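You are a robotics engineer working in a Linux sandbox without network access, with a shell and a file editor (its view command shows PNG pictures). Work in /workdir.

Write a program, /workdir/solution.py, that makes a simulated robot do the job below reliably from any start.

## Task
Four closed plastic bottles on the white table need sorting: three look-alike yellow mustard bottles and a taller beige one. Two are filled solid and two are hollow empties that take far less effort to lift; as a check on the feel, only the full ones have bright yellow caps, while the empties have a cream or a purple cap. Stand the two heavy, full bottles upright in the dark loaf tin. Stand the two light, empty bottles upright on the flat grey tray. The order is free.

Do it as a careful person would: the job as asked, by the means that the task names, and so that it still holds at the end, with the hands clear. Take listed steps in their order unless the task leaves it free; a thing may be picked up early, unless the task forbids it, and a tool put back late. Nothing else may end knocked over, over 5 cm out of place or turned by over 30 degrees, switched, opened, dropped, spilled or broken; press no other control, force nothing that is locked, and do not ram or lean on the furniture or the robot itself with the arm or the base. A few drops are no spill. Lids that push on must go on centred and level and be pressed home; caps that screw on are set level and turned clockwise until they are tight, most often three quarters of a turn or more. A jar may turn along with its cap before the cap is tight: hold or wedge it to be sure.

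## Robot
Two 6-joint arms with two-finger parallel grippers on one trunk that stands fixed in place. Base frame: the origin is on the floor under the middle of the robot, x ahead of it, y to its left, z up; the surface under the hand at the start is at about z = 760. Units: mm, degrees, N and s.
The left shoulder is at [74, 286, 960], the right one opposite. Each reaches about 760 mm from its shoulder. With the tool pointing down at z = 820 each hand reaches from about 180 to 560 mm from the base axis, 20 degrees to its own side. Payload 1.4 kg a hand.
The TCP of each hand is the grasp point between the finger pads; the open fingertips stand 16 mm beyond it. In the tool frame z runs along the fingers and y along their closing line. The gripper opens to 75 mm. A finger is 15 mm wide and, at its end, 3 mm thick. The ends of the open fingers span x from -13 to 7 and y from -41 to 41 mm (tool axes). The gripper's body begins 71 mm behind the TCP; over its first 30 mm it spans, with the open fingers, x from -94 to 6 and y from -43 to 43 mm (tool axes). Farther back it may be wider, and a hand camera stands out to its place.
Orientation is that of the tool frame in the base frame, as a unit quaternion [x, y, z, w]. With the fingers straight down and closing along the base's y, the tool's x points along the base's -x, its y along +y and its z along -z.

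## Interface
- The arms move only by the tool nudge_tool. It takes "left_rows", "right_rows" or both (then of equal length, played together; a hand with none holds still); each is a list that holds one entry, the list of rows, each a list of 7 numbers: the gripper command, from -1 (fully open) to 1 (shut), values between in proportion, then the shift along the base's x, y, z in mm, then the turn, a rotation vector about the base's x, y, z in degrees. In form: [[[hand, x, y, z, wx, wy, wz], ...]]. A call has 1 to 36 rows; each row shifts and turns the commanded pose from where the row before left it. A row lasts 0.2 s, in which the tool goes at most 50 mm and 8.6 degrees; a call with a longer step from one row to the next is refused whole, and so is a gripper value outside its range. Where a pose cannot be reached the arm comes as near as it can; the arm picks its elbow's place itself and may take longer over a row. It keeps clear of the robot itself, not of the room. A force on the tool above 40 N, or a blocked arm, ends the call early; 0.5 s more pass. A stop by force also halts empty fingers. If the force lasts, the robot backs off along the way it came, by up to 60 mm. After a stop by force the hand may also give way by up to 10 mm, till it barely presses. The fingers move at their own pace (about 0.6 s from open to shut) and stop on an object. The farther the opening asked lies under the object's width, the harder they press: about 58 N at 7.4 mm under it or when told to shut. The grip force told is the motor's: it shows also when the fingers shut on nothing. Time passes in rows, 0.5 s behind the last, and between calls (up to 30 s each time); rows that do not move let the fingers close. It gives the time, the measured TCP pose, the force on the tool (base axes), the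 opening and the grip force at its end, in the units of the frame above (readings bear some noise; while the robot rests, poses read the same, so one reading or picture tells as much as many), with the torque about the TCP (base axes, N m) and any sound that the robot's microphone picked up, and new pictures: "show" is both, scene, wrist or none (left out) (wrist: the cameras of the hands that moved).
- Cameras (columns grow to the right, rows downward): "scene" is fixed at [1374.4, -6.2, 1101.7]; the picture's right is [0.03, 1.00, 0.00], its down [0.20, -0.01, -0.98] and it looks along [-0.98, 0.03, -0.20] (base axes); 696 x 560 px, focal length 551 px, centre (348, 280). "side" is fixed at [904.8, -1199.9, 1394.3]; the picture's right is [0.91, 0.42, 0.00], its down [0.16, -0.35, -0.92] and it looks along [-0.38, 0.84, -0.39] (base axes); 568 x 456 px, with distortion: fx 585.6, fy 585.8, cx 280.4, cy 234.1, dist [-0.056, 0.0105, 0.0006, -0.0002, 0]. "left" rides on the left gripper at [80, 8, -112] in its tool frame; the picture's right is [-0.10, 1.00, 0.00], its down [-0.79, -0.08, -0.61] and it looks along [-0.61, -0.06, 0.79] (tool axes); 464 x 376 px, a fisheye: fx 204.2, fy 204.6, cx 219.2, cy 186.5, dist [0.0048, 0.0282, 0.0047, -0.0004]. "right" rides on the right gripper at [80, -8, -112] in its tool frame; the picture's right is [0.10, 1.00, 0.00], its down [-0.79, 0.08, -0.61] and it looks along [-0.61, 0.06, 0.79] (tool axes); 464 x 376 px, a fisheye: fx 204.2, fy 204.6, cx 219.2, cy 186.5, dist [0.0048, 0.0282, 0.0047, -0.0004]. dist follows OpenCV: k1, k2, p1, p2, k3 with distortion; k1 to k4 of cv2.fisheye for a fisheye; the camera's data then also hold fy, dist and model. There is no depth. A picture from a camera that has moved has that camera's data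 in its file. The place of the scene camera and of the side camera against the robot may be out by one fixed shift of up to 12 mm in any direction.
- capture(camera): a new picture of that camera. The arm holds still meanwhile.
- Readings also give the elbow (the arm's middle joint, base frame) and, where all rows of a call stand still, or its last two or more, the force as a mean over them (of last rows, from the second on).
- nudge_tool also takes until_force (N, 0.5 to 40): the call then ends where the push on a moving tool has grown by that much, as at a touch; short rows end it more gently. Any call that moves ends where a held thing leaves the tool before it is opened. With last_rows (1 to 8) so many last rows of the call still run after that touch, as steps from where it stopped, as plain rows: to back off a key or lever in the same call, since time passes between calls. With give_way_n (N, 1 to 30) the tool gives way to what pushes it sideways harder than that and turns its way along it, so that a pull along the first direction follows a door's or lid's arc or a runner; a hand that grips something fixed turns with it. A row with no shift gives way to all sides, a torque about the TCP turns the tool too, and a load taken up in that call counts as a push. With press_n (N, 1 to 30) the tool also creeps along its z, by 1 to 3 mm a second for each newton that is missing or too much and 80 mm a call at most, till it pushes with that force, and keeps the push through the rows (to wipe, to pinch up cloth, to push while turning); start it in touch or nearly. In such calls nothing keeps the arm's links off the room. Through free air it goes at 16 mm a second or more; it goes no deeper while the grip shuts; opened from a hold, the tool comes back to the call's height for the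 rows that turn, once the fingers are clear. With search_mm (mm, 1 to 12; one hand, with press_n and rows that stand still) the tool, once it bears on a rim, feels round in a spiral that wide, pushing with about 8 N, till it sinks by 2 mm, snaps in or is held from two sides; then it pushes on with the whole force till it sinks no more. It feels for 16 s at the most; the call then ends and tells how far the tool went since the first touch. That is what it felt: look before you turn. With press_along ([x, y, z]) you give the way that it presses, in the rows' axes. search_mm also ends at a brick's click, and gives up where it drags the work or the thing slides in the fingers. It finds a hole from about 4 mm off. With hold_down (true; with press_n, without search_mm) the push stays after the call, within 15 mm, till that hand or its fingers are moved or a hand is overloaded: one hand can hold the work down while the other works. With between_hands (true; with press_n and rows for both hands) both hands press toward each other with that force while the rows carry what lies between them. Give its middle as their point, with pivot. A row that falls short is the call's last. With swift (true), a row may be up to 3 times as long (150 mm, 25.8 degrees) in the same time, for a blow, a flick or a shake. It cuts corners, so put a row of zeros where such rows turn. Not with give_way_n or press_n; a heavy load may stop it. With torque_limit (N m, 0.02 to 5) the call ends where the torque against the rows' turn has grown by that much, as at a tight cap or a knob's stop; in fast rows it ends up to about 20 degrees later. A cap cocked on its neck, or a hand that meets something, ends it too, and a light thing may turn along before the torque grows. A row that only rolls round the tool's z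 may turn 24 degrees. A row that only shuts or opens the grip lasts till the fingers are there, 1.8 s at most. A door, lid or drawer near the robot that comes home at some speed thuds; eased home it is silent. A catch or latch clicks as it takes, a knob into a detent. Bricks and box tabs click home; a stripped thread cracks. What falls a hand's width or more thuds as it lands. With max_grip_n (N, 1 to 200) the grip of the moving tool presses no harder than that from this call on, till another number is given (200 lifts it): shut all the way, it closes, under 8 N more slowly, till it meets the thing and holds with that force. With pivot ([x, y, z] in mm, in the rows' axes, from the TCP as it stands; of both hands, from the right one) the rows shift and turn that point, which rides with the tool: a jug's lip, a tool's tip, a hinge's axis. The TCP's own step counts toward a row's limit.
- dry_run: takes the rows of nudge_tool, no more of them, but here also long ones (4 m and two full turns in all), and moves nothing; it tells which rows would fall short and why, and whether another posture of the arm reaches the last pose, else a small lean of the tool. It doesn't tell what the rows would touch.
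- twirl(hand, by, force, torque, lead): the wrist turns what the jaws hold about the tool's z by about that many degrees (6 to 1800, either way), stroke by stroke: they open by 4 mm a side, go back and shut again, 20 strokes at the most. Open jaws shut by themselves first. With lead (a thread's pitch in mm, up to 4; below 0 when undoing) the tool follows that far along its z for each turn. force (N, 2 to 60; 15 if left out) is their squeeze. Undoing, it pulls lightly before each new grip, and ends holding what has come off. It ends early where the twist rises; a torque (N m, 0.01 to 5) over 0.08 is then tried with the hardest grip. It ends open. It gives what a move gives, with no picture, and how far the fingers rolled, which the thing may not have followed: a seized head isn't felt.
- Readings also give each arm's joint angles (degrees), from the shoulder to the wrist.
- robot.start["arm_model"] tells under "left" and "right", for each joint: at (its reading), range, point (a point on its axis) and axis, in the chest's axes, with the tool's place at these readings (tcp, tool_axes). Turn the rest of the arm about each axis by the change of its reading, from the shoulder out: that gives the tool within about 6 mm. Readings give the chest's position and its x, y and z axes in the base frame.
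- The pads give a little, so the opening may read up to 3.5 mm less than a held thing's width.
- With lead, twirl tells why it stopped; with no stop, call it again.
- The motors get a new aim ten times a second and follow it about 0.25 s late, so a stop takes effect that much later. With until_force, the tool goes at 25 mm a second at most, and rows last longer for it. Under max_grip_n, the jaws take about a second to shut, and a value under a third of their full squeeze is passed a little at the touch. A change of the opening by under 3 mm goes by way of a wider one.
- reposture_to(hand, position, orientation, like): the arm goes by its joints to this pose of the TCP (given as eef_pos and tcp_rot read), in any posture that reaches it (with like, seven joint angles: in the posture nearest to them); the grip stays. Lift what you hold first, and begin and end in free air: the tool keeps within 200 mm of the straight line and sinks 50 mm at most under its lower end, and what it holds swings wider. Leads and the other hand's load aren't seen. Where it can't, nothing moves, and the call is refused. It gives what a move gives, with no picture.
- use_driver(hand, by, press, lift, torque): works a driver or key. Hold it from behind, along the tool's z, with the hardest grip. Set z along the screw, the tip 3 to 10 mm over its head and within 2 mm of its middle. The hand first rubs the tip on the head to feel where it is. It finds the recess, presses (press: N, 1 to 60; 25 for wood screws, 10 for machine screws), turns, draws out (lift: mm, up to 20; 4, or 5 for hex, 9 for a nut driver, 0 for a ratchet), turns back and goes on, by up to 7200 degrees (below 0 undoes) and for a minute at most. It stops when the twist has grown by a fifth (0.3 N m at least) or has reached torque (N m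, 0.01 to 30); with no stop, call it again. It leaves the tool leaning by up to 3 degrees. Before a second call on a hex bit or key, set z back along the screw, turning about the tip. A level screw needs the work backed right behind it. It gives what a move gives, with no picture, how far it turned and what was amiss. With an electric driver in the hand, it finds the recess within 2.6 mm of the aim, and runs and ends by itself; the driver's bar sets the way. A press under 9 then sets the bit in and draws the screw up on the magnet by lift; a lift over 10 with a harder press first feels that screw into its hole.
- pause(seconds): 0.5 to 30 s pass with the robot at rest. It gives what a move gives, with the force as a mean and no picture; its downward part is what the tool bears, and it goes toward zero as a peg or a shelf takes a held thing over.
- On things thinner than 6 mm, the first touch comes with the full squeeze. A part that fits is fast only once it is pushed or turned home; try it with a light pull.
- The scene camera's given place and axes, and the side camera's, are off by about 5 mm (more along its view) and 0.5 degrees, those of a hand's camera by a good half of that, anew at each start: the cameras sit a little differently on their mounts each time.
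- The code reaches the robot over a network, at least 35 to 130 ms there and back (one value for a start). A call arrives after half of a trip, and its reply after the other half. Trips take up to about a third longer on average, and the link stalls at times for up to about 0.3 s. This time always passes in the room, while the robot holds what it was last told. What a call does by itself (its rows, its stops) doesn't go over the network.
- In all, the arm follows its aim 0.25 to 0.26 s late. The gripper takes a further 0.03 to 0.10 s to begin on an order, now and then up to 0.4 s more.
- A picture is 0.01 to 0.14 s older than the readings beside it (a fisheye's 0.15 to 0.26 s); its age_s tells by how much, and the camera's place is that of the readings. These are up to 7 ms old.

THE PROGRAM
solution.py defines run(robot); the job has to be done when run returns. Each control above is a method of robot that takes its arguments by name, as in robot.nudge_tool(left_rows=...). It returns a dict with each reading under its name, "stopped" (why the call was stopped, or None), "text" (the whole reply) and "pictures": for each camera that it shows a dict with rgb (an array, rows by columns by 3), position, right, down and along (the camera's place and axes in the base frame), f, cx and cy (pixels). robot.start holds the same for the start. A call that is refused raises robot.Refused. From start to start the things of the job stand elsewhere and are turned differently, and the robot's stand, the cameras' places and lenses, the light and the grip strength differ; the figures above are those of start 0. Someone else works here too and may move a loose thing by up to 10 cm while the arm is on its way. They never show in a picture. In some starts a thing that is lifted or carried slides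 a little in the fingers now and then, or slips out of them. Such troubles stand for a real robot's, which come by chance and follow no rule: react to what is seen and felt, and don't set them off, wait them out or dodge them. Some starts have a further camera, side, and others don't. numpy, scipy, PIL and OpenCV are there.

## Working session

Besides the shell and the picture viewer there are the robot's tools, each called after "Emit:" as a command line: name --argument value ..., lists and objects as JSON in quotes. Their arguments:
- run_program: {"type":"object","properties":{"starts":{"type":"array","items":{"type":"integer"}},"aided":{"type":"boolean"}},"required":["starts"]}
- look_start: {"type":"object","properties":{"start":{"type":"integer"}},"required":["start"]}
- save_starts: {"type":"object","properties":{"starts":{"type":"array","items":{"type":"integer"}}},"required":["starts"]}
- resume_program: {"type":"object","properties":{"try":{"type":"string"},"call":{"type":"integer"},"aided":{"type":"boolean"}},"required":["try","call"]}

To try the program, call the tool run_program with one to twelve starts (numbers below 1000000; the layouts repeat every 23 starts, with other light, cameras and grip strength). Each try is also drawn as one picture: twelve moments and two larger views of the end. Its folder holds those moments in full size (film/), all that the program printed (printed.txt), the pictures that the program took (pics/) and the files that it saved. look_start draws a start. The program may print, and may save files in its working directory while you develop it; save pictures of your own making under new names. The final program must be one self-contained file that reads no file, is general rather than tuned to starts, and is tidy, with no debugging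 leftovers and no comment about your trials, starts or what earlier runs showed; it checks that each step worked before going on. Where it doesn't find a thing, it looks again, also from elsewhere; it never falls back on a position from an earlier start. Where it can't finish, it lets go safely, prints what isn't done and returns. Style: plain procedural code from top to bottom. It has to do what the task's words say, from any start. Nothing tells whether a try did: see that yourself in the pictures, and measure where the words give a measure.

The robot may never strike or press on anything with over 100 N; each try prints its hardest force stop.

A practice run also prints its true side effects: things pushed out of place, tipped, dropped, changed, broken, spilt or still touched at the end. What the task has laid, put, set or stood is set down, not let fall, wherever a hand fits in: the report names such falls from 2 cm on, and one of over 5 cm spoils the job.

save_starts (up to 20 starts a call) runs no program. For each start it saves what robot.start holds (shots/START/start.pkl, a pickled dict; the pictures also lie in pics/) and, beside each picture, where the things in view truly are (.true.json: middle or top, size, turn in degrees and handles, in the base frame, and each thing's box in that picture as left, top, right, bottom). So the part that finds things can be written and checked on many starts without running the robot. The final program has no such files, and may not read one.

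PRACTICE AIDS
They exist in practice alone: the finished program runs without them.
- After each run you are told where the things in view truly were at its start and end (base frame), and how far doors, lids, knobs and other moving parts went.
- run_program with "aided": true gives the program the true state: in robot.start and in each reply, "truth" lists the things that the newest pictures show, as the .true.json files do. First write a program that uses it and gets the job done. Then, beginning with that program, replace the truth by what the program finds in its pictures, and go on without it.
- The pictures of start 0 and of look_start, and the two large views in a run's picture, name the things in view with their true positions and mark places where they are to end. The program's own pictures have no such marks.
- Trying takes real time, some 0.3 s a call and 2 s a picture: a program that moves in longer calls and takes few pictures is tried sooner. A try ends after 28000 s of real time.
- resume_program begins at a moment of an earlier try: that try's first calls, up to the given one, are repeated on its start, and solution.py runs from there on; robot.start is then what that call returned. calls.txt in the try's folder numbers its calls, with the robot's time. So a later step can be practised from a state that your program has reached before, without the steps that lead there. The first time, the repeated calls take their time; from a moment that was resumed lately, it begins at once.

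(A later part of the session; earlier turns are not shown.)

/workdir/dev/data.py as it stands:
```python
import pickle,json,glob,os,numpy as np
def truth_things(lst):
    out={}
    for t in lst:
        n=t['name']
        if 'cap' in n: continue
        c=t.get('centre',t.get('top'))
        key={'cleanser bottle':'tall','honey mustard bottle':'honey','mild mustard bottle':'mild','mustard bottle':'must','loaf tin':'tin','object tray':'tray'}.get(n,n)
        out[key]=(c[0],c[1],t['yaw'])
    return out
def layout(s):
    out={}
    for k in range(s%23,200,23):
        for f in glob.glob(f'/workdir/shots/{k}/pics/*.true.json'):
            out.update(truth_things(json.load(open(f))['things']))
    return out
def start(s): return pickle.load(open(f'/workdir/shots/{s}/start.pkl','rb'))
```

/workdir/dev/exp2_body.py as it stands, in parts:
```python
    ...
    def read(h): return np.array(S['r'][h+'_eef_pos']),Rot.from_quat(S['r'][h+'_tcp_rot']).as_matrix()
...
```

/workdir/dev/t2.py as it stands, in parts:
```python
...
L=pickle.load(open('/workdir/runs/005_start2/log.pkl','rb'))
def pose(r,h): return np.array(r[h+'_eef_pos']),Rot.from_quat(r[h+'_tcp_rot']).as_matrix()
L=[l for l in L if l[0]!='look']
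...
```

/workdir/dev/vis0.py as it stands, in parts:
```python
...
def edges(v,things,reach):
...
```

```bash
cd /workdir/dev && cat > p1_head.py <<'E'
"""Sort four bottles: the full ones into the loaf tin, the empty ones onto the tray.

The bottles, the tin and the tray are known shapes. Their outlines are fitted to the pictures of
all cameras together with the cameras' own places, which also tells where each hand truly is.
A bottle is taken by its cap, weighed, carried and set down, with a new look before every step.
Poses are 4 x 4 matrices in the base frame; lengths are in mm, angles in degrees, forces in N.
"""
import cv2
import numpy as np
from numpy.linalg import inv, norm
from scipy.spatial.distance import cdist
from scipy.spatial.transform import Rotation

TABLE = 760.0
FLOOR = 4.0  # height of the tin's and the tray's floor over the table
UP = np.array([0.0, 0.0, 1.0])
HANDS = ("left", "right")
SIDE = {"left": 1, "right": -1}
KINDS = ("tray", "tin", "tall", "mustard", "mustard", "mustard")
FULL_WEIGHT, EMPTY_WEIGHT = 4.4, 0.5
OPEN, SHUT = -1.0, 1.0


# ---------------------------------------------------------------- poses

def turn(vector):
    return Rotation.from_rotvec(vector, degrees=True).as_matrix()


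def pose(position, rotation):
    T = np.zeros(np.broadcast_shapes(np.shape(position)[:-1], np.shape(rotation)[:-2]) + (4, 4))
    T[..., :3, :3], T[..., :3, 3], T[..., 3, 3] = rotation, position, 1
    return T


def upright(x, y, yaw, height=0.0):
    return pose([x, y, TABLE + height], turn(yaw * UP))


def moved(T, step):
    """T shifted by step[:3] and turned about its own origin by step[3:], both in base axes."""
    return pose(T[..., :3, 3] + step[..., :3], turn(step[..., 3:]) @ T[..., :3, :3])


def step_between(A, B):
    rotation = Rotation.from_matrix(B[:3, :3] @ A[:3, :3].T)
    return np.r_[B[:3, 3] - A[:3, 3], rotation.as_rotvec(degrees=True)]


def raised(T, height):
    return pose(T[..., :3, 3] + height * UP, T[..., :3, :3])


def to_base(T, points):
    return points @ np.swapaxes(T[..., :3, :3], -1, -2) + T[..., None, :3, 3]


def to_local(T, points):
    return (points - T[:3, 3]) @ T[:3, :3]


def yaw_of(T):
    return np.degrees(np.arctan2(T[1, 0], T[0, 0]))


def tilt_of(T):
    return np.degrees(np.arccos(np.clip(T[2, 2], -1, 1)))


def leaning(heading, lean):
    """Rotation of a tool whose fingers lean from straight down toward the heading."""
    return turn(heading * UP) @ turn([0, 180 - lean, 0])


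def ramp(x, zero, one):
    return np.clip((x - zero) / (one - zero), 0, 1)


# ---------------------------------------------------------------- shapes

def ovals(colour, *rings):
    return [(z, a, b, 0.76 * a, 0.76 * b, colour) for z, a, b in rings]


def discs(colour, *rings):
    return [(z, r, r, r, r, colour) for z, r in rings]


def oblongs(colour, *rings):
    return [(z, a, b, r, r, colour) for z, a, b, r in rings]


# A shape is a stack of rings: height, half length, half width, the corner's two radii, colour.
RINGS = {
    "mustard": ovals("yellow", (0, 41, 23.6), (4, 44.2, 26.2), (14, 45, 26.2), (35, 44, 25.5),
                     (55, 41.4, 24.3), (70, 41, 24), (88, 43.3, 25.5), (108, 45, 26.4),
                     (125, 42.3, 25.3), (136, 36.4, 22.1), (144, 25.6, 18.1))
    + discs("cap", (150, 17), (151, 18.7), (163.5, 18.7), (164.5, 13), (170, 11.3), (186, 4.5)),
    "tall": ovals("beige", (0, 44, 26.5), (5, 48.7, 29.7), (40, 48.8, 29.6), (80, 49.2, 30.1),
                  (115, 49.1, 30.5), (130, 46.1, 28.5), (160, 35.8, 22.7), (190, 26, 17.2))
    + discs("beige", (218, 16)) + discs("purple", (223, 16.4), (224, 19), (246, 19)),
    "tin": oblongs("dark", (0, 103, 43, 9), (5, 108, 48, 11), (35, 112.5, 52.3, 11),
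                   (66, 117, 57, 11), (67, 124.5, 65, 17), (70, 125, 65, 17), (70, 116, 56, 11),
                   (35, 110, 50, 11), (FLOOR, 103, 43, 9)),
    "tray": oblongs("grey", (0, 166, 122, 38), (18, 178, 133, 48), (21, 180, 135, 50),
                    (22, 173, 128, 45), (FLOOR, 162, 117, 38)),
}
# For keeping clear, each is a few blocks: half length, half width, corner radius, bottom, top.
BLOCKS = {
    "mustard": [(45, 26.5, 21, 0, 140), (19, 19, 19, 140, 186)],
    "tall": [(49.5, 30.5, 24, 0, 150), (38, 25, 21, 150, 200), (21, 19, 19, 200, 246)],
    "tin": [(125, 65, 15, 0, 70)],
    "tray": [(180, 135, 45, 0, 22)],
}
HOLLOW = {"tin": (104, 44, 9), "tray": (162, 117, 38)}
GRIP_HEIGHT = {"mustard": 151.5, "tall": 222.0}


def build_mesh(rings):
    n = 7 if rings[0][1] > 80 else 0
    edge = np.linspace(0, 1, n + 1, endpoint=False)[1:]
    along, across = np.r_[np.ones(n + 7), edge[::-1]], np.r_[edge, np.ones(n + 7)]
    angle = np.radians(np.r_[np.zeros(n), np.linspace(0, 90, 7), np.full(n, 90)])
    points = []
    for z, a, b, ra, rb, _ in rings:
        x = along * (a - ra + 0.05) + ra * np.cos(angle)
        y = across * (b - rb + 0.05) + rb * np.sin(angle)
        x, y = np.r_[x, -x[::-1]], np.r_[y, y[::-1]]
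        points.append(np.c_[np.r_[x, -x], np.r_[y, -y], np.full(2 * len(x), z)])
    V = np.array([points[0] * [0.001, 0.001, 1]] + points + [points[-1] * [0.001, 0.001, 1]])
    W = np.roll(V, -1, 1)
    normals = np.cross(W[1:] - V[:-1], V[1:] - W[:-1])
    return {"points": V, "next": W, "normals": normals / norm(normals, axis=2, keepdims=True),
            "middles": (V[:-1] + V[1:] + W[:-1] + W[1:]) / 4,
            "colours": np.array([ring[5] for ring in rings[:1] + rings])}


MESHES = {kind: build_mesh(rings) for kind, rings in RINGS.items()}


def outside_oblong(points, a, b, radius):
    x, y = np.abs(points[..., 0]) - a + radius, np.abs(points[..., 1]) - b + radius
    return np.hypot(np.maximum(x, 0), np.maximum(y, 0)) + np.minimum(np.maximum(x, y), 0) - radius


def distance_to(things, points):
    """Distance of each point from the nearest of the things; below zero inside."""
    nearest = np.full(points.shape[:-1], 500.0)
    for thing in things:
        p = to_local(thing["pose"], points)
        for a, b, radius, bottom, top in BLOCKS[thing["kind"]]:
            side = outside_oblong(p, a, b, radius)
            end = np.maximum(bottom - p[..., 2], p[..., 2] - top)
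            gap = np.hypot(np.maximum(side, 0), np.maximum(end, 0))
            nearest = np.minimum(nearest, gap + np.minimum(np.maximum(side, end), 0))
    return nearest


# ---------------------------------------------------------------- the arms

UPPER_ARM, FOREARM, WRIST_LINK, ELBOW_OFFSET = 264.0, 252.2, 73.4, 13.8
WRIST = np.array([-44.0, 0.0, -167.0])  # where the last two joints' axes cross, in the tool frame
FINGERTIP = np.array([7.0, 39.5, 16.0])
STIFFNESS = np.array([80, 80, 80, 11, 11, 11]) * 1000.0  # N mm per radian
JOINT_LOW, JOINT_HIGH = np.array([-120, -45, 22, -85, -85, -118]), np.array([120, 115, 165, 88, 85, 118])
# Balls that cover the gripper and its camera, and one open finger: x, y, z, radius.
BODY_BALLS = np.array([[-20, 0, -85, 28], [-68, 0, -85, 28], [-44, 0, -125, 38], [-44, 0, -167, 45],
                       [35, 0, -112, 18], [80, 0, -112, 24]], float)
FINGER_BALLS = np.array([[-3, 40, 5, 12], [-16, 46, -24, 22], [-20, 52, -60, 26], [-62, 52, -62, 28]], float)


def solve_arm(hand, T):
    """Joint angles, a point on each joint's axis and the axes, for tool poses T."""
    fingers = T[..., :3, 2]
    wrist = T[..., :3, 3] + T[..., :3, :3] @ WRIST
    foot = np.array([60.0, 300.0 * SIDE[hand], 960.0])
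    out = (wrist - foot) * [1, 1, 0]
    out /= norm(out, axis=-1, keepdims=True)
    across = np.cross(UP, out)

    def in_plane(angle):
        return np.sin(angle)[..., None] * out + np.cos(angle)[..., None] * UP

    slope = np.arctan2((fingers * out).sum(-1), fingers[..., 2]) % (2 * np.pi)
    shoulder, knuckle = foot + 20 * out, wrist - WRIST_LINK * in_plane(slope)
    span = knuckle - shoulder
    cosine = ((span ** 2).sum(-1) - UPPER_ARM ** 2 - FOREARM ** 2) / (2 * UPPER_ARM * FOREARM)
    bend = np.arccos(np.clip(cosine, -1, 1))
    lift = (np.arctan2((span * out).sum(-1), span[..., 2])
            - np.arctan2(FOREARM * np.sin(bend), UPPER_ARM + FOREARM * np.cos(bend)))
    elbow = bend + np.radians(ELBOW_OFFSET) - 3 * np.maximum(cosine - 1, 0)
    swivel = np.cross(across, in_plane(slope))
    roll = np.arctan2((np.cross(swivel, T[..., :3, 0]) * fingers).sum(-1), (swivel * T[..., :3, 0]).sum(-1))
    angles = np.stack([np.arctan2(out[..., 1], out[..., 0]), lift, elbow, slope - lift - elbow,
                       np.arcsin(np.clip((fingers * across).sum(-1), -1, 1)), roll], -1)
    points = np.stack([foot + 0 * out, shoulder, shoulder + UPPER_ARM * in_plane(lift), knuckle, wrist, wrist], -2)
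    return np.degrees(angles), points, np.stack([UP + 0 * out, across, across, across, swivel, fingers], -2)


def arm_balls(hand, T, opening):
    """Middles and radii of balls that cover the arm at tool poses T."""
    _, points, axes = solve_arm(hand, T)
    finger = FINGER_BALLS - [0, (75 - opening) / 2, 0, 0]
    gripper = np.r_[BODY_BALLS, finger, finger * [1, -1, 1, 1]]
    part = np.array([[0.25], [0.5], [0.75], [1.0]])
    links = [points[..., None, i, :] * (1 - part) + points[..., None, i + 1, :] * part for i in (1, 2)]
    motor = points[..., None, 4, :] - 40 * axes[..., None, 4, :]
    middles = np.concatenate([to_base(T, gripper[:, :3]), motor] + links, -2)
    return middles, np.r_[gripper[:, 3], 38, np.full(8, 44)]


def sag(hand, T, weight):
    """The step by which a weight in the fingers bends the soft arm."""
    _, points, axes = solve_arm(hand, T)
    swing = np.cross(axes, T[:3, 3] - points)
    give = -weight * swing[:, 2] / STIFFNESS
    return np.r_[give @ swing, np.degrees(give @ axes)]


def read_pose(world, hand):
    reading = world["reading"]
    return pose(reading[hand + "_eef_pos"], Rotation.from_quat(reading[hand + "_tcp_rot"]).as_matrix())


def true_pose(world, hand):
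    return read_pose(world, hand) @ world[hand]["error"]


E
cat > p2_see.py <<'E'
# ---------------------------------------------------------------- pictures

def project(view, points):
    picture = view["picture"]
    x, y, z = np.moveaxis(to_local(view["pose"], points), -1, 0)
    k = picture.get("dist", np.zeros(5))
    if picture.get("model") == "fisheye":
        r = np.hypot(x, y) + 1e-9
        angle = np.minimum(np.arctan2(r, z), 1.6)
        scale = angle * np.polyval([k[3], k[2], k[1], k[0], 1], angle ** 2) / r
    else:
        z = np.maximum(z, 30)
        scale = np.polyval([k[4], k[1], k[0], 1], np.minimum((x * x + y * y) / z ** 2, 1.5)) / z
    return np.stack([picture["cx"] + picture["f"] * scale * x,
                     picture["cy"] + picture.get("fy", picture["f"]) * scale * y], -1)


def pixel_at(image, spots):
    columns = np.clip(np.rint(spots[..., 0]), 0, image.shape[1] - 1).astype(int)
    return image[np.clip(np.rint(spots[..., 1]), 0, image.shape[0] - 1).astype(int), columns]


def blend_at(image, spots):
    return cv2.remap(image, spots.astype(np.float32), None, cv2.INTER_LINEAR, borderMode=cv2.BORDER_REPLICATE)


def camera_pose(picture):
    axes = np.array([picture["right"], picture["down"], picture["along"]]).T
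    return pose(picture["position"], Rotation.from_matrix(axes).as_matrix())


def colour_maps(image):
    """For each colour, how well each pixel matches it; the table is (1, 1, 1) in the image."""
    red, green, blue = cv2.split(cv2.GaussianBlur(image, (0, 0), 0.6))
    green, blue = green / (red + 0.01), blue / (red + 0.01)
    yellow = ramp(blue, 0.56, 0.42) * ramp(green, 0.66, 0.73) * ramp(red, 0.15, 0.25)
    pale = ramp(blue, 0.92, 0.85) * ramp(blue, 0.42, 0.54) * ramp(green, 0.78, 0.84) * ramp(red, 0.35, 0.48)
    purple = ramp(green, 0.86, 0.76) * ramp(blue - green, 0, 0.08)
    plain = ramp(blue, 0.72, 0.82) * ramp(green, 0.84, 0.91)
    with_labels = np.zeros(red.shape, np.uint8)
    borders = cv2.findContours((yellow > 0.5).astype(np.uint8), cv2.RETR_EXTERNAL, cv2.CHAIN_APPROX_SIMPLE)[0]
    cv2.drawContours(with_labels, borders, -1, 1, -1)
    maps = {"yellow": yellow, "cap": np.minimum(yellow + pale, 1), "beige": np.minimum(pale + purple, 1),
            "purple": purple, "dark": plain * ramp(red, 0.62, 0.5), "grey": plain * ramp(red, 0.82, 0.72)}
    maps["mustard"] = np.maximum(yellow, with_labels)
    maps["tall"] = maps["beige"] * (1 - maps["mustard"])
    maps["tin"] = maps["dark"] * ramp(blue, 0.8, 0.88)
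    maps["tray"] = maps["grey"] * ramp(red, 0.42, 0.52) * ramp(blue, 0.88, 0.96)
    return maps


def make_view(world, name, picture):
    """A picture with its camera's likely pose, its colour maps and the pixels that tell nothing."""
    view = {"name": name, "picture": picture, "doubt": world[name]["doubt"]}
    if name in HANDS:
        view["read"] = read_pose(world, name)
        view["pose"] = true_pose(world, name) @ world[name]["mount"]
    else:
        view["pose"] = world[name]["pose"]
    view["guess"] = view["pose"]
    rgb = picture["rgb"].astype(np.float32)
    height, width = rgb.shape[:2]
    blind = np.ones((height, width), np.uint8)
    blind[2:-2, 2:-2] = 0
    if picture.get("model") == "fisheye":
        rows, columns = np.mgrid[:height, :width]
        blind[np.hypot(columns - width / 2, rows - height / 2) > width / 2 - 6] = 1
    if "white" not in world[name]:
        spots = project(view, np.mgrid[350:900:15, -450:600:15, TABLE:TABLE + 1].reshape(3, -1).T)
        cloth = pixel_at(rgb, spots[pixel_at(blind, spots) == 0])
        world[name]["white"] = np.median(cloth[cloth.min(1) >= np.percentile(cloth.min(1), 70)], 0)
    view["image"] = rgb / world[name]["white"]
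    view["maps"] = colour_maps(view["image"])
    arms = np.zeros_like(blind)
    for hand in HANDS:
        middles, radii = arm_balls(hand, true_pose(world, hand), world["reading"][hand + "_opening"])
        ahead = to_local(view["pose"], middles)
        for spot, radius, place in zip(project(view, middles), radii, ahead):
            if norm(place) > radius + 35 and place[2] > 0:
                size = 1.15 * picture["f"] * (radius + 4) / norm(place)
                cv2.circle(arms, tuple(int(v) for v in spot), int(size), 1, -1)
    view["blind"] = blind | cv2.dilate(arms & (view["maps"]["dark"] > 0.5), np.ones((5, 5), np.uint8))
    return view


def facing(view, thing):
    """Which faces of the thing's mesh look toward the camera, and how far off they are."""
    mesh = MESHES[thing["kind"]]
    rays = to_local(thing["pose"], view["pose"][:3, 3]) - mesh["middles"]
    return (rays * mesh["normals"]).sum(2) > 0, norm(rays, axis=2)


def render(view, things):
    """For each pixel, the index of the thing that it shows (-1 for none) and its distance."""
    corners, depths, owners = [np.zeros((1, 4, 2))], [[1e5]], [[-1]]
    for index, thing in enumerate(things):
        front, depth = facing(view, thing)
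        if thing["kind"] in HOLLOW:
            depth[-1] += 300
        a = project(view, to_base(thing["pose"], MESHES[thing["kind"]]["points"]))
        b = np.roll(a, -1, 1)
        corners.append(np.stack([a[:-1], b[:-1], b[1:], a[1:]], 2)[front])
        depths.append(depth[front])
        owners.append(np.full(front.sum(), index))
    corners = np.rint(np.clip(np.concatenate(corners), -2000, 2000) * 8).astype(np.int32)
    depths, owners = np.concatenate(depths), np.concatenate(owners)
    faces = np.zeros(view["blind"].shape, np.int32)
    for face in np.argsort(-depths)[1:]:
        cv2.fillConvexPoly(faces, corners[face], int(face), cv2.LINE_8, 3)
    return owners[faces], depths[faces]


def outline(view, thing):
    """Points of the thing's outline, their pixels, outward directions in the picture and colours."""
    mesh, T = MESHES[thing["kind"]], thing["pose"]
    V, N = mesh["points"], mesh["normals"]
    front, _ = facing(view, thing)
    k, j = np.nonzero(front != np.roll(front, 1, 1))
    m, n = np.nonzero(front[1:] != front[:-1])
    starts = to_base(T, np.r_[V[k, j], V[m + 1, n]])
    ends = to_base(T, np.r_[V[k + 1, j], mesh["next"][m + 1, n]])
    normals = np.r_[N[k, j] + N[k, j - 1], N[m, n] + N[m + 1, n]] @ T[:3, :3].T
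    lengths = norm(project(view, starts) - project(view, ends), axis=1) + 1e-6
    run = np.cumsum(np.r_[0, lengths])
    marks = np.arange(0.001, run[-1], max(3.0, run[-1] / 400))
    i = np.searchsorted(run, marks) - 1
    points = starts[i] + ((marks - run[i]) / lengths[i])[:, None] * (ends - starts)[i]
    spots = project(view, points)
    tangents = project(view, points + 0.01 * (ends - starts)[i]) - spots
    outward = tangents[:, ::-1] * [1, -1] / (norm(tangents, axis=1, keepdims=True) + 1e-12)
    outward *= np.sign(((project(view, points + normals[i]) - spots) * outward).sum(1))[:, None]
    return points, spots, outward, mesh["colours"][np.r_[k, m + front[m + 1, n]][i]]


def find_edges(view, things, reach):
    """For each thing's visible outline points: how far out the real edge lies, and how surely."""
    owner, depth = render(view, things)
    kinds = np.array([thing["kind"] for thing in things] + [""])
    found = []
    for index, thing in enumerate(things):
        points, spots, outward, colours = outline(view, thing)
        beyond = spots + 2 * outward
        seen = ((pixel_at(owner, spots - outward) == index) & (kinds[pixel_at(owner, beyond)] != thing["kind"])
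                & (pixel_at(depth, beyond) > norm(points - view["pose"][:3, 3], axis=1))
                & (pixel_at(view["blind"], spots) == 0))
        if not seen.any():
            continue
        points, spots, outward, colours = points[seen], spots[seen], outward[seen], colours[seen]
        steps = np.arange(-reach - 2, reach + 3)
        lines = spots[:, None] + steps[:, None] * outward[:, None]
        match = np.zeros(lines.shape[:2])
        for colour in np.unique(colours):
            match[colours == colour] = blend_at(view["maps"][colour], lines[colours == colour])
        rgb = blend_at(view["image"], lines)
        slope = norm(rgb[:, 2:] - rgb[:, :-2], axis=2)
        before, here, after = slope[:, :-2], slope[:, 1:-1], slope[:, 2:]
        sure = (np.clip(match[:, :-4] - match[:, 4:], 0, 1) * (here >= before) * (here >= after)
                * (pixel_at(view["blind"], lines[:, 2:-2]) == 0))
        best = np.arange(len(points)), (sure * np.sqrt(here) * np.exp(-0.7 * (steps[2:-2] / reach) ** 2)).argmax(1)
        fine = 0.5 * (before - after) / np.minimum(before - 2 * here + after, -1e-6)
        found.append((index, points, spots, outward, steps[best[1] + 2] + np.clip(fine[best], -0.5, 0.5),
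                      sure[best] * ramp(here[best], 0.03, 0.15)))
    return found


def fit(views, things, reaches=(12, 8, 5, 3, 3)):
    """Move things and cameras, each within its doubt of its guess, till outlines meet edges."""
    items = things + views
    stiffness = np.concatenate([1 / np.square(item["doubt"]) for item in items])
    for reach in reaches:
        rows, offsets, weights = [np.zeros((0, len(stiffness)))], [[]], [[]]
        for number, view in enumerate(views):
            for index, points, spots, outward, offset, weight in find_edges(view, things, reach):
                pull = np.stack([((project(view, points + 0.1 * axis) - spots) * outward).sum(1) * 10
                                 for axis in np.eye(3)], 1)
                row = np.zeros((len(points), len(stiffness)))
                for i, sign in ((index, 1), (len(things) + number, -1)):
                    lever = points - items[i]["pose"][:3, 3]
                    row[:, 6 * i:6 * i + 6] = sign * np.c_[pull, np.radians(np.cross(lever, pull))]
                rows.append(row)
                offsets.append(offset)
                weights.append(weight)
        J, offsets, weights = np.concatenate(rows), np.concatenate(offsets), np.concatenate(weights)
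        strain = np.concatenate([step_between(item["guess"], item["pose"]) for item in items])
        change = np.zeros(len(stiffness))
        for scale in reach / np.array([1, 2, 3, 4]):
            trust = 0.5 * weights / (1 + ((offsets - J @ change) / scale) ** 2) ** 2
            normal = (J.T * trust) @ J + np.diag(stiffness)
            change = np.linalg.solve(normal, J.T @ (trust * offsets) - stiffness * strain)
        for item, step in zip(items, change.reshape(-1, 6)):
            item["pose"] = moved(item["pose"], step)
    for item, spread in zip(items, np.sqrt(np.diag(inv(normal))).reshape(-1, 6)):
        item["spread"] = spread


def support(views, things):
    """For each thing, the share of its visible outline that lies on a real edge."""
    hits, counts = np.zeros(len(things)), np.full(len(things), 10.0)
    for view in views:
        for index, _, _, _, offset, weight in find_edges(view, things, 3):
            hits[index] += ((weight > 0.2) & (np.abs(offset) < 1.5)).sum()
            counts[index] += len(offset)
    return hits / counts


def aim_view(view, things, reach):
    """Turn a camera so that the things' silhouettes cover their colours as well as they can."""
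    owner, _ = render(view, things)
    overlap = 0
    for kind in set(thing["kind"] for thing in things):
        shape = np.isin(owner, [i for i, thing in enumerate(things) if thing["kind"] == kind]).astype(np.float32)
        evidence = np.pad((view["maps"][kind] - 0.3) * (view["blind"] == 0), reach).astype(np.float32)
        overlap += cv2.matchTemplate(evidence, shape - cv2.GaussianBlur(shape, (0, 0), 6), cv2.TM_CCORR)
    shift = np.arange(-reach, reach + 1)
    right, down = np.array(cv2.minMaxLoc(overlap - 0.02 * (shift ** 2 + shift[:, None] ** 2))[3]) - reach
    view["pose"] = view["pose"] @ pose([0, 0, 0], turn(np.degrees([down, -right, 0]) / view["picture"]["f"]))


# ---------------------------------------------------------------- finding things

CELL = 8
LEVELS = np.array([7, 18, 32, 46, 62, 85, 108, 130, 150, 175, 200, 232])
GRID = np.mgrid[130:1000:CELL, -760:860:CELL].transpose(1, 2, 0).astype(float)
# How far a pose may differ from its guess: three shifts, three turns.
UNKNOWN = np.array([60, 60, 0.05, 0.05, 0.05, 40])
RESTING = np.array([3, 3, 0.05, 0.05, 0.05, 3])
LOOSE = np.array([8, 8, 8, 6, 6, 6])


def build_stamps(kind):
    """Each way that a thing may stand: its pose at the origin and the cells that it fills."""
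    rings = np.array([ring[:5] for ring in RINGS[kind]], float)
    rings = rings[:rings[:, 0].argmax() + 1]
    half = int((max(rings[-1, 0], np.hypot(*rings[:, 1:3].max(0))) + CELL) / CELL)
    cells = np.mgrid[-half:half + 1, -half:half + 1].transpose(1, 2, 0) * CELL
    points = np.stack([np.dstack([cells, np.full(cells.shape[:2], TABLE + z)]) for z in LEVELS])
    stamps = []
    for T in [upright(0, 0, yaw) for yaw in range(0, 180, 10)]:
        p = to_local(T, points)
        a, b, radius = (np.interp(p[..., 2], rings[:, 0], rings[:, i]) for i in (1, 2, 4))
        filled = ramp(outside_oblong(p, a, b, radius), 4, -4) * (p[..., 2] >= 0) * (p[..., 2] <= rings[-1, 0])
        stamps.append((T, (filled / filled.sum()).astype(np.float32)))
    return stamps


STAMPS = {kind: build_stamps(kind) for kind in RINGS}


def search(views, kind, others):
    """The best pose for a thing of this kind beside the others, by the colours of its cells."""
    stamps = STAMPS[kind]
    levels = np.nonzero(sum(stamp for _, stamp in stamps).any((1, 2)))[0]
    points = np.stack([np.dstack([GRID, np.full(GRID.shape[:2], TABLE + z)]) for z in LEVELS[levels]])
    votes = np.zeros(points.shape[:3], np.float32)
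    kinds = np.array([other["kind"] for other in others] + [""])
    for view in views:
        maps = view["maps"]
        vote = 2 * maps[kind] - 1 + np.maximum(np.maximum(maps["mustard"], maps["tall"]) - maps[kind], 0)
        owner, depth = render(view, others)
        spots = project(view, points)
        hidden = pixel_at(depth, spots) < norm(points - view["pose"][:3, 3], axis=-1) - 10
        votes += pixel_at(vote * (view["blind"] == 0) * (kinds[owner] != kind), spots) * ~hidden
    votes[distance_to([other for other in others if other["kind"] not in HOLLOW], points) < 0] = -2
    best, found = -np.inf, None
    for T, stamp in stamps:
        score = sum(cv2.filter2D(layer, -1, stamp[level], borderType=cv2.BORDER_CONSTANT)
                    for layer, level in zip(votes, levels))
        cell = np.unravel_index(score.argmax(), score.shape)
        if score[cell] > best:
            best, found = score[cell], moved(T, np.r_[GRID[cell], 0, 0, 0, 0])
    return found


def relocate(views, things, thing):
    thing["pose"] = thing["guess"] = search(views, thing["kind"], [t for t in things if t is not thing])
    thing["doubt"] = UNKNOWN


def find_all(views):
    """All six things from scratch, while the hands' cameras are still only roughly known."""
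    things = []
    for kind in KINDS:
        things.append({"kind": kind})
        relocate(views, things, things[-1])
        if len(things) >= 3:
            for view in views:
                if view["name"] in HANDS:
                    aim_view(view, things, 30)
            fit(views, things, (12, 8, 5))
    for _ in range(3):
        fit(views, things)
        doubtful = [things[i] for i in np.nonzero(support(views, things) < 0.6)[0]]
        if not doubtful:
            break
        for thing in doubtful:
            relocate(views, things, thing)
    return things


E
cat > t3.py <<'E'
import os
os.environ['OMP_NUM_THREADS']='1';os.environ['OPENBLAS_NUM_THREADS']='1'
exec(open('p1_head.py').read()+open('p2_see.py').read())
from data import *
import time,sys
cv2.setNumThreads(1)
def new_world(d):
    w={'reading':d}
    for n,p in d['pictures'].items():
        if n in HANDS: w[n]=dict(error=np.eye(4),mount=inv(read_pose(w,n))@camera_pose(p),doubt=np.array([7,7,7,3,3,3.]))
        else: w[n]=dict(pose=camera_pose(p),doubt=np.array([9,9,9,.5,.5,.5]))
    return w
def errs(things,L):
    out=[]
    for t in things:
        ks={'mustard':['honey','mild','must']}.get(t['kind'],[t['kind']])
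        k=min(ks,key=lambda k:norm(t['pose'][:2,3]-L[k][:2]))
        out.append((k,round(norm(t['pose'][:2,3]-L[k][:2])),round((yaw_of(t['pose'])-L[k][2]+90)%180-90)))
    return out
def one(s):
    d=start(s);w=new_world(d);t0=time.time()
    views=[make_view(w,n,p) for n,p in d['pictures'].items() if n!='side' or len(sys.argv)<2]
    T=find_all(views);e=errs(T,layout(s))
    bad=len({k for k,_,_ in e})<6 or any(a>20 or abs(b)>8 for _,a,b in e)
    return f"{s} {'BAD' if bad else 'ok '} {e if bad else [a for _,a,_ in e]} {support(views,T).round(2)} {time.time()-t0:.1f}"
if __name__=='__main__':
    from multiprocessing import Pool
    for r in Pool(2).imap(one,range(46)): print(r)
E
python3 t3.py noside
```

```text
0 ok  [9, 1, 4, 3, 2, 2] [0.25 0.73 0.82 0.82 0.78 0.8 ] 8.1
1 ok  [17, 1, 2, 1, 1, 0] [0.23 0.73 0.71 0.93 0.84 0.84] 10.1
2 BAD [('tray', 21, -3), ('tin', 5, 0), ('tall', 3, 0), ('mild', 3, -2), ('must', 4, 1), ('honey', 4, 0)] [0.18 0.77 0.81 0.81 0.9  0.75] 7.3
3 BAD [('tray', 22, 10), ('tin', 7, 1), ('tall', 15, 2), ('must', 5, 2), ('mild', 2, 2), ('honey', 12, -3)] [0.18 0.6  0.79 0.85 0.73 0.83] 8.9
4 BAD [('tray', 19, 6), ('tin', 31, -9), ('tall', 3, 15), ('mild', 1, 1), ('must', 1, 5), ('honey', 2, -3)] [0.2  0.22 0.61 0.82 0.85 0.71] 10.8
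5 ok  [18, 11, 12, 9, 11, 10] [0.24 0.82 0.82 0.85 0.88 0.76] 7.5
6 ok  [11, 1, 3, 1, 2, 2] [0.27 0.91 0.85 0.89 0.81 0.77] 7.9
7 BAD [('tray', 22, -3), ('tin', 11, -1), ('tall', 3, 0), ('mild', 1, 0), ('honey', 27, -2), ('must', 17, 89)] [0.1  0.75 0.77 0.61 0.79 0.17] 10.7
8 BAD [('tray', 21, -1), ('tin', 6, -1), ('tall', 7, -1), ('must', 6, 0), ('mild', 5, 0), ('honey', 8, -1)] [0.33 0.69 0.84 0.8  0.78 0.86] 8.2
9 ok  [11, 5, 5, 4, 5, 4] [0.25 0.8  0.8  0.83 0.79 0.7 ] 7.2
10 BAD [('tray', 22, 2), ('tin', 3, -1), ('tall', 5, 11), ('mild', 4, 0), ('honey', 6, -1), ('must', 5, 1)] [0.48 0.78 0.76 0.79 0.62 0.81] 7.7
11 BAD [('tray', 21, 4), ('tin', 6, 6), ('tall', 5, 4), ('mild', 10, -73), ('honey', 5, -22), ('must', 12, -2)] [0.22 0.35 0.61 0.12 0.13 0.73] 12.7
12 ok  [19, 2, 3, 1, 2, 4] [0.15 0.71 0.87 0.87 0.86 0.81] 6.8
13 BAD [('tray', 37, -2), ('tin', 12, 0), ('tall', 18, 1), ('mild', 13, 1), ('must', 14, 0), ('honey', 14, 5)] [0.14 0.62 0.87 0.82 0.82 0.81] 5.8
14 BAD [('tray', 25, 8), ('tin', 2, -1), ('tall', 4, 0), ('mild', 3, -1), ('honey', 3, -2), ('must', 3, 3)] [0.19 0.74 0.74 0.88 0.91 0.67] 8.4
15 ok  [12, 9, 7, 9, 9, 8] [0.15 0.8  0.77 0.82 0.81 0.81] 6.3
16 ok  [18, 4, 4, 3, 1, 1] [0.34 0.66 0.91 0.83 0.76 0.83] 5.7
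17 BAD [('tray', 24, 13), ('tin', 6, 1), ('tall', 3, 1), ('mild', 2, -1), ('must', 6, -1), ('honey', 8, -1)] [0.15 0.77 0.67 0.87 0.88 0.75] 6.0
18 BAD [('tray', 25, -2), ('tin', 7, 0), ('tall', 4, 10), ('mild', 7, -1), ('must', 6, 1), ('honey', 8, -3)] [0.15 0.72 0.78 0.85 0.78 0.83] 6.7
19 BAD [('tray', 54, -2), ('tin', 574, 68), ('tall', 25, -83), ('mild', 32, -1), ('honey', 31, 56), ('must', 32, 2)] [0.23 0.03 0.14 0.65 0.29 0.66] 11.8
20 ok  [15, 6, 4, 4, 2, 2] [0.24 0.75 0.71 0.78 0.71 0.84] 5.9
21 ok  [9, 5, 4, 5, 4, 4] [0.21 0.67 0.9  0.82 0.86 0.83] 6.9
22 BAD [('tray', 2, 4), ('tin', 568, -18), ('tall', 9, -4), ('must', 9, -1), ('honey', 12, 7), ('mild', 10, 1)] [0.22 0.04 0.79 0.72 0.82 0.89] 7.2
23 BAD [('tray', 5, -3), ('tin', 20, 16), ('tall', 3, 1), ('honey', 4, -1), ('mild', 0, 0), ('must', 3, -1)] [0.28 0.14 0.86 0.93 0.84 0.61] 7.0
24 BAD [('tray', 27, 3), ('tin', 11, 0), ('tall', 10, -1), ('mild', 11, 1), ('honey', 10, 1), ('must', 11, -1)] [0.32 0.69 0.73 0.91 0.88 0.84] 7.1
25 BAD [('tray', 14, -3), ('tin', 566, 42), ('tall', 3, -2), ('mild', 3, -5), ('honey', 6, 0), ('must', 5, -1)] [0.27 0.01 0.78 0.77 0.77 0.84] 7.4
26 BAD [('tray', 22, 0), ('tin', 8, 1), ('tall', 4, 3), ('must', 7, 1), ('mild', 5, 2), ('honey', 15, -2)] [0.16 0.67 0.7  0.89 0.78 0.74] 6.3
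27 ok  [13, 4, 4, 4, 4, 4] [0.12 0.85 0.73 0.83 0.86 0.84] 7.1
28 ok  [10, 1, 1, 1, 1, 1] [0.17 0.64 0.85 0.88 0.9  0.76] 6.6
29 BAD [('tray', 7, 6), ('tin', 26, 5), ('tall', 6, 2), ('mild', 6, 0), ('must', 6, 0), ('honey', 6, 1)] [0.26 0.05 0.92 0.87 0.71 0.82] 6.9
30 ok  [17, 1, 2, 3, 0, 1] [0.08 0.72 0.85 0.84 0.83 0.83] 7.1
31 BAD [('tray', 16, -1), ('tin', 16, 10), ('tall', 2, 1), ('mild', 2, 1), ('must', 2, 0), ('honey', 3, -1)] [0.1  0.2  0.74 0.79 0.78 0.82] 9.2
32 BAD [('tray', 35, 5), ('tin', 6, 0), ('tall', 12, -13), ('honey', 3, 1), ('mild', 3, -1), ('must', 28, 5)] [0.26 0.76 0.28 0.75 0.68 0.62] 10.9
33 BAD [('tray', 22, 2), ('tin', 10, 0), ('tall', 4, -2), ('mild', 6, 1), ('must', 9, 2), ('honey', 26, -44)] [0.41 0.81 0.8  0.79 0.82 0.24] 11.1
34 BAD [('tray', 21, 4), ('tin', 1, 0), ('tall', 1, 0), ('must', 1, 0), ('mild', 1, 0), ('honey', 27, -52)] [0.16 0.68 0.82 0.86 0.7  0.08] 10.6
35 BAD [('tray', 19, 1), ('tin', 11, 0), ('tall', 24, -63), ('must', 11, -1), ('mild', 11, 2), ('honey', 12, -9)] [0.32 0.68 0.24 0.89 0.8  0.73] 10.4
36 BAD [('tray', 30, -2), ('tin', 12, 10), ('tall', 27, 79), ('must', 6, 8), ('mild', 6, 0), ('honey', 18, -65)] [0.16 0.25 0.65 0.77 0.85 0.24] 11.4
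37 BAD [('tray', 19, 8), ('tin', 12, -1), ('tall', 7, -1), ('mild', 7, 0), ('honey', 13, -3), ('must', 24, 57)] [0.23 0.75 0.78 0.89 0.89 0.21] 9.3
38 BAD [('tray', 5, 0), ('tin', 453, 88), ('tall', 5, 0), ('mild', 3, -1), ('must', 11, -41), ('honey', 5, 1)] [0.37 0.   0.76 0.83 0.25 0.63] 10.4
39 ok  [13, 5, 8, 7, 9, 11] [0.21 0.71 0.93 0.85 0.83 0.75] 8.2
40 BAD [('tray', 15, 13), ('tin', 13, 0), ('tall', 6, 2), ('mild', 7, 0), ('must', 16, 2), ('honey', 15, 1)] [0.17 0.72 0.62 0.79 0.86 0.65] 8.2
41 BAD [('tray', 30, -2), ('tin', 23, 0), ('tall', 4, 41), ('mild', 16, 1), ('honey', 23, -5), ('must', 37, -32)] [0.17 0.63 0.17 0.8  0.67 0.29] 12.5
42 ok  [10, 4, 1, 1, 2, 3] [0.34 0.78 0.9  0.81 0.85 0.87] 7.9
43 BAD [('tray', 17, -4), ('tin', 13, -10), ('tall', 6, 2), ('mild', 7, 1), ('honey', 7, 0), ('must', 8, -2)] [0.22 0.32 0.79 0.86 0.7  0.88] 8.7
44 ok  [9, 7, 6, 6, 7, 6] [0.17 0.67 0.85 0.75 0.81 0.78] 6.6
45 BAD [('tray', 11, -6), ('tin', 625, -8), ('tall', 7, -6), ('mild', 8, 1), ('honey', 8, 2), ('must', 8, -1)] [0.28 0.03 0.77 0.9  0.79 0.76] 6.8
```

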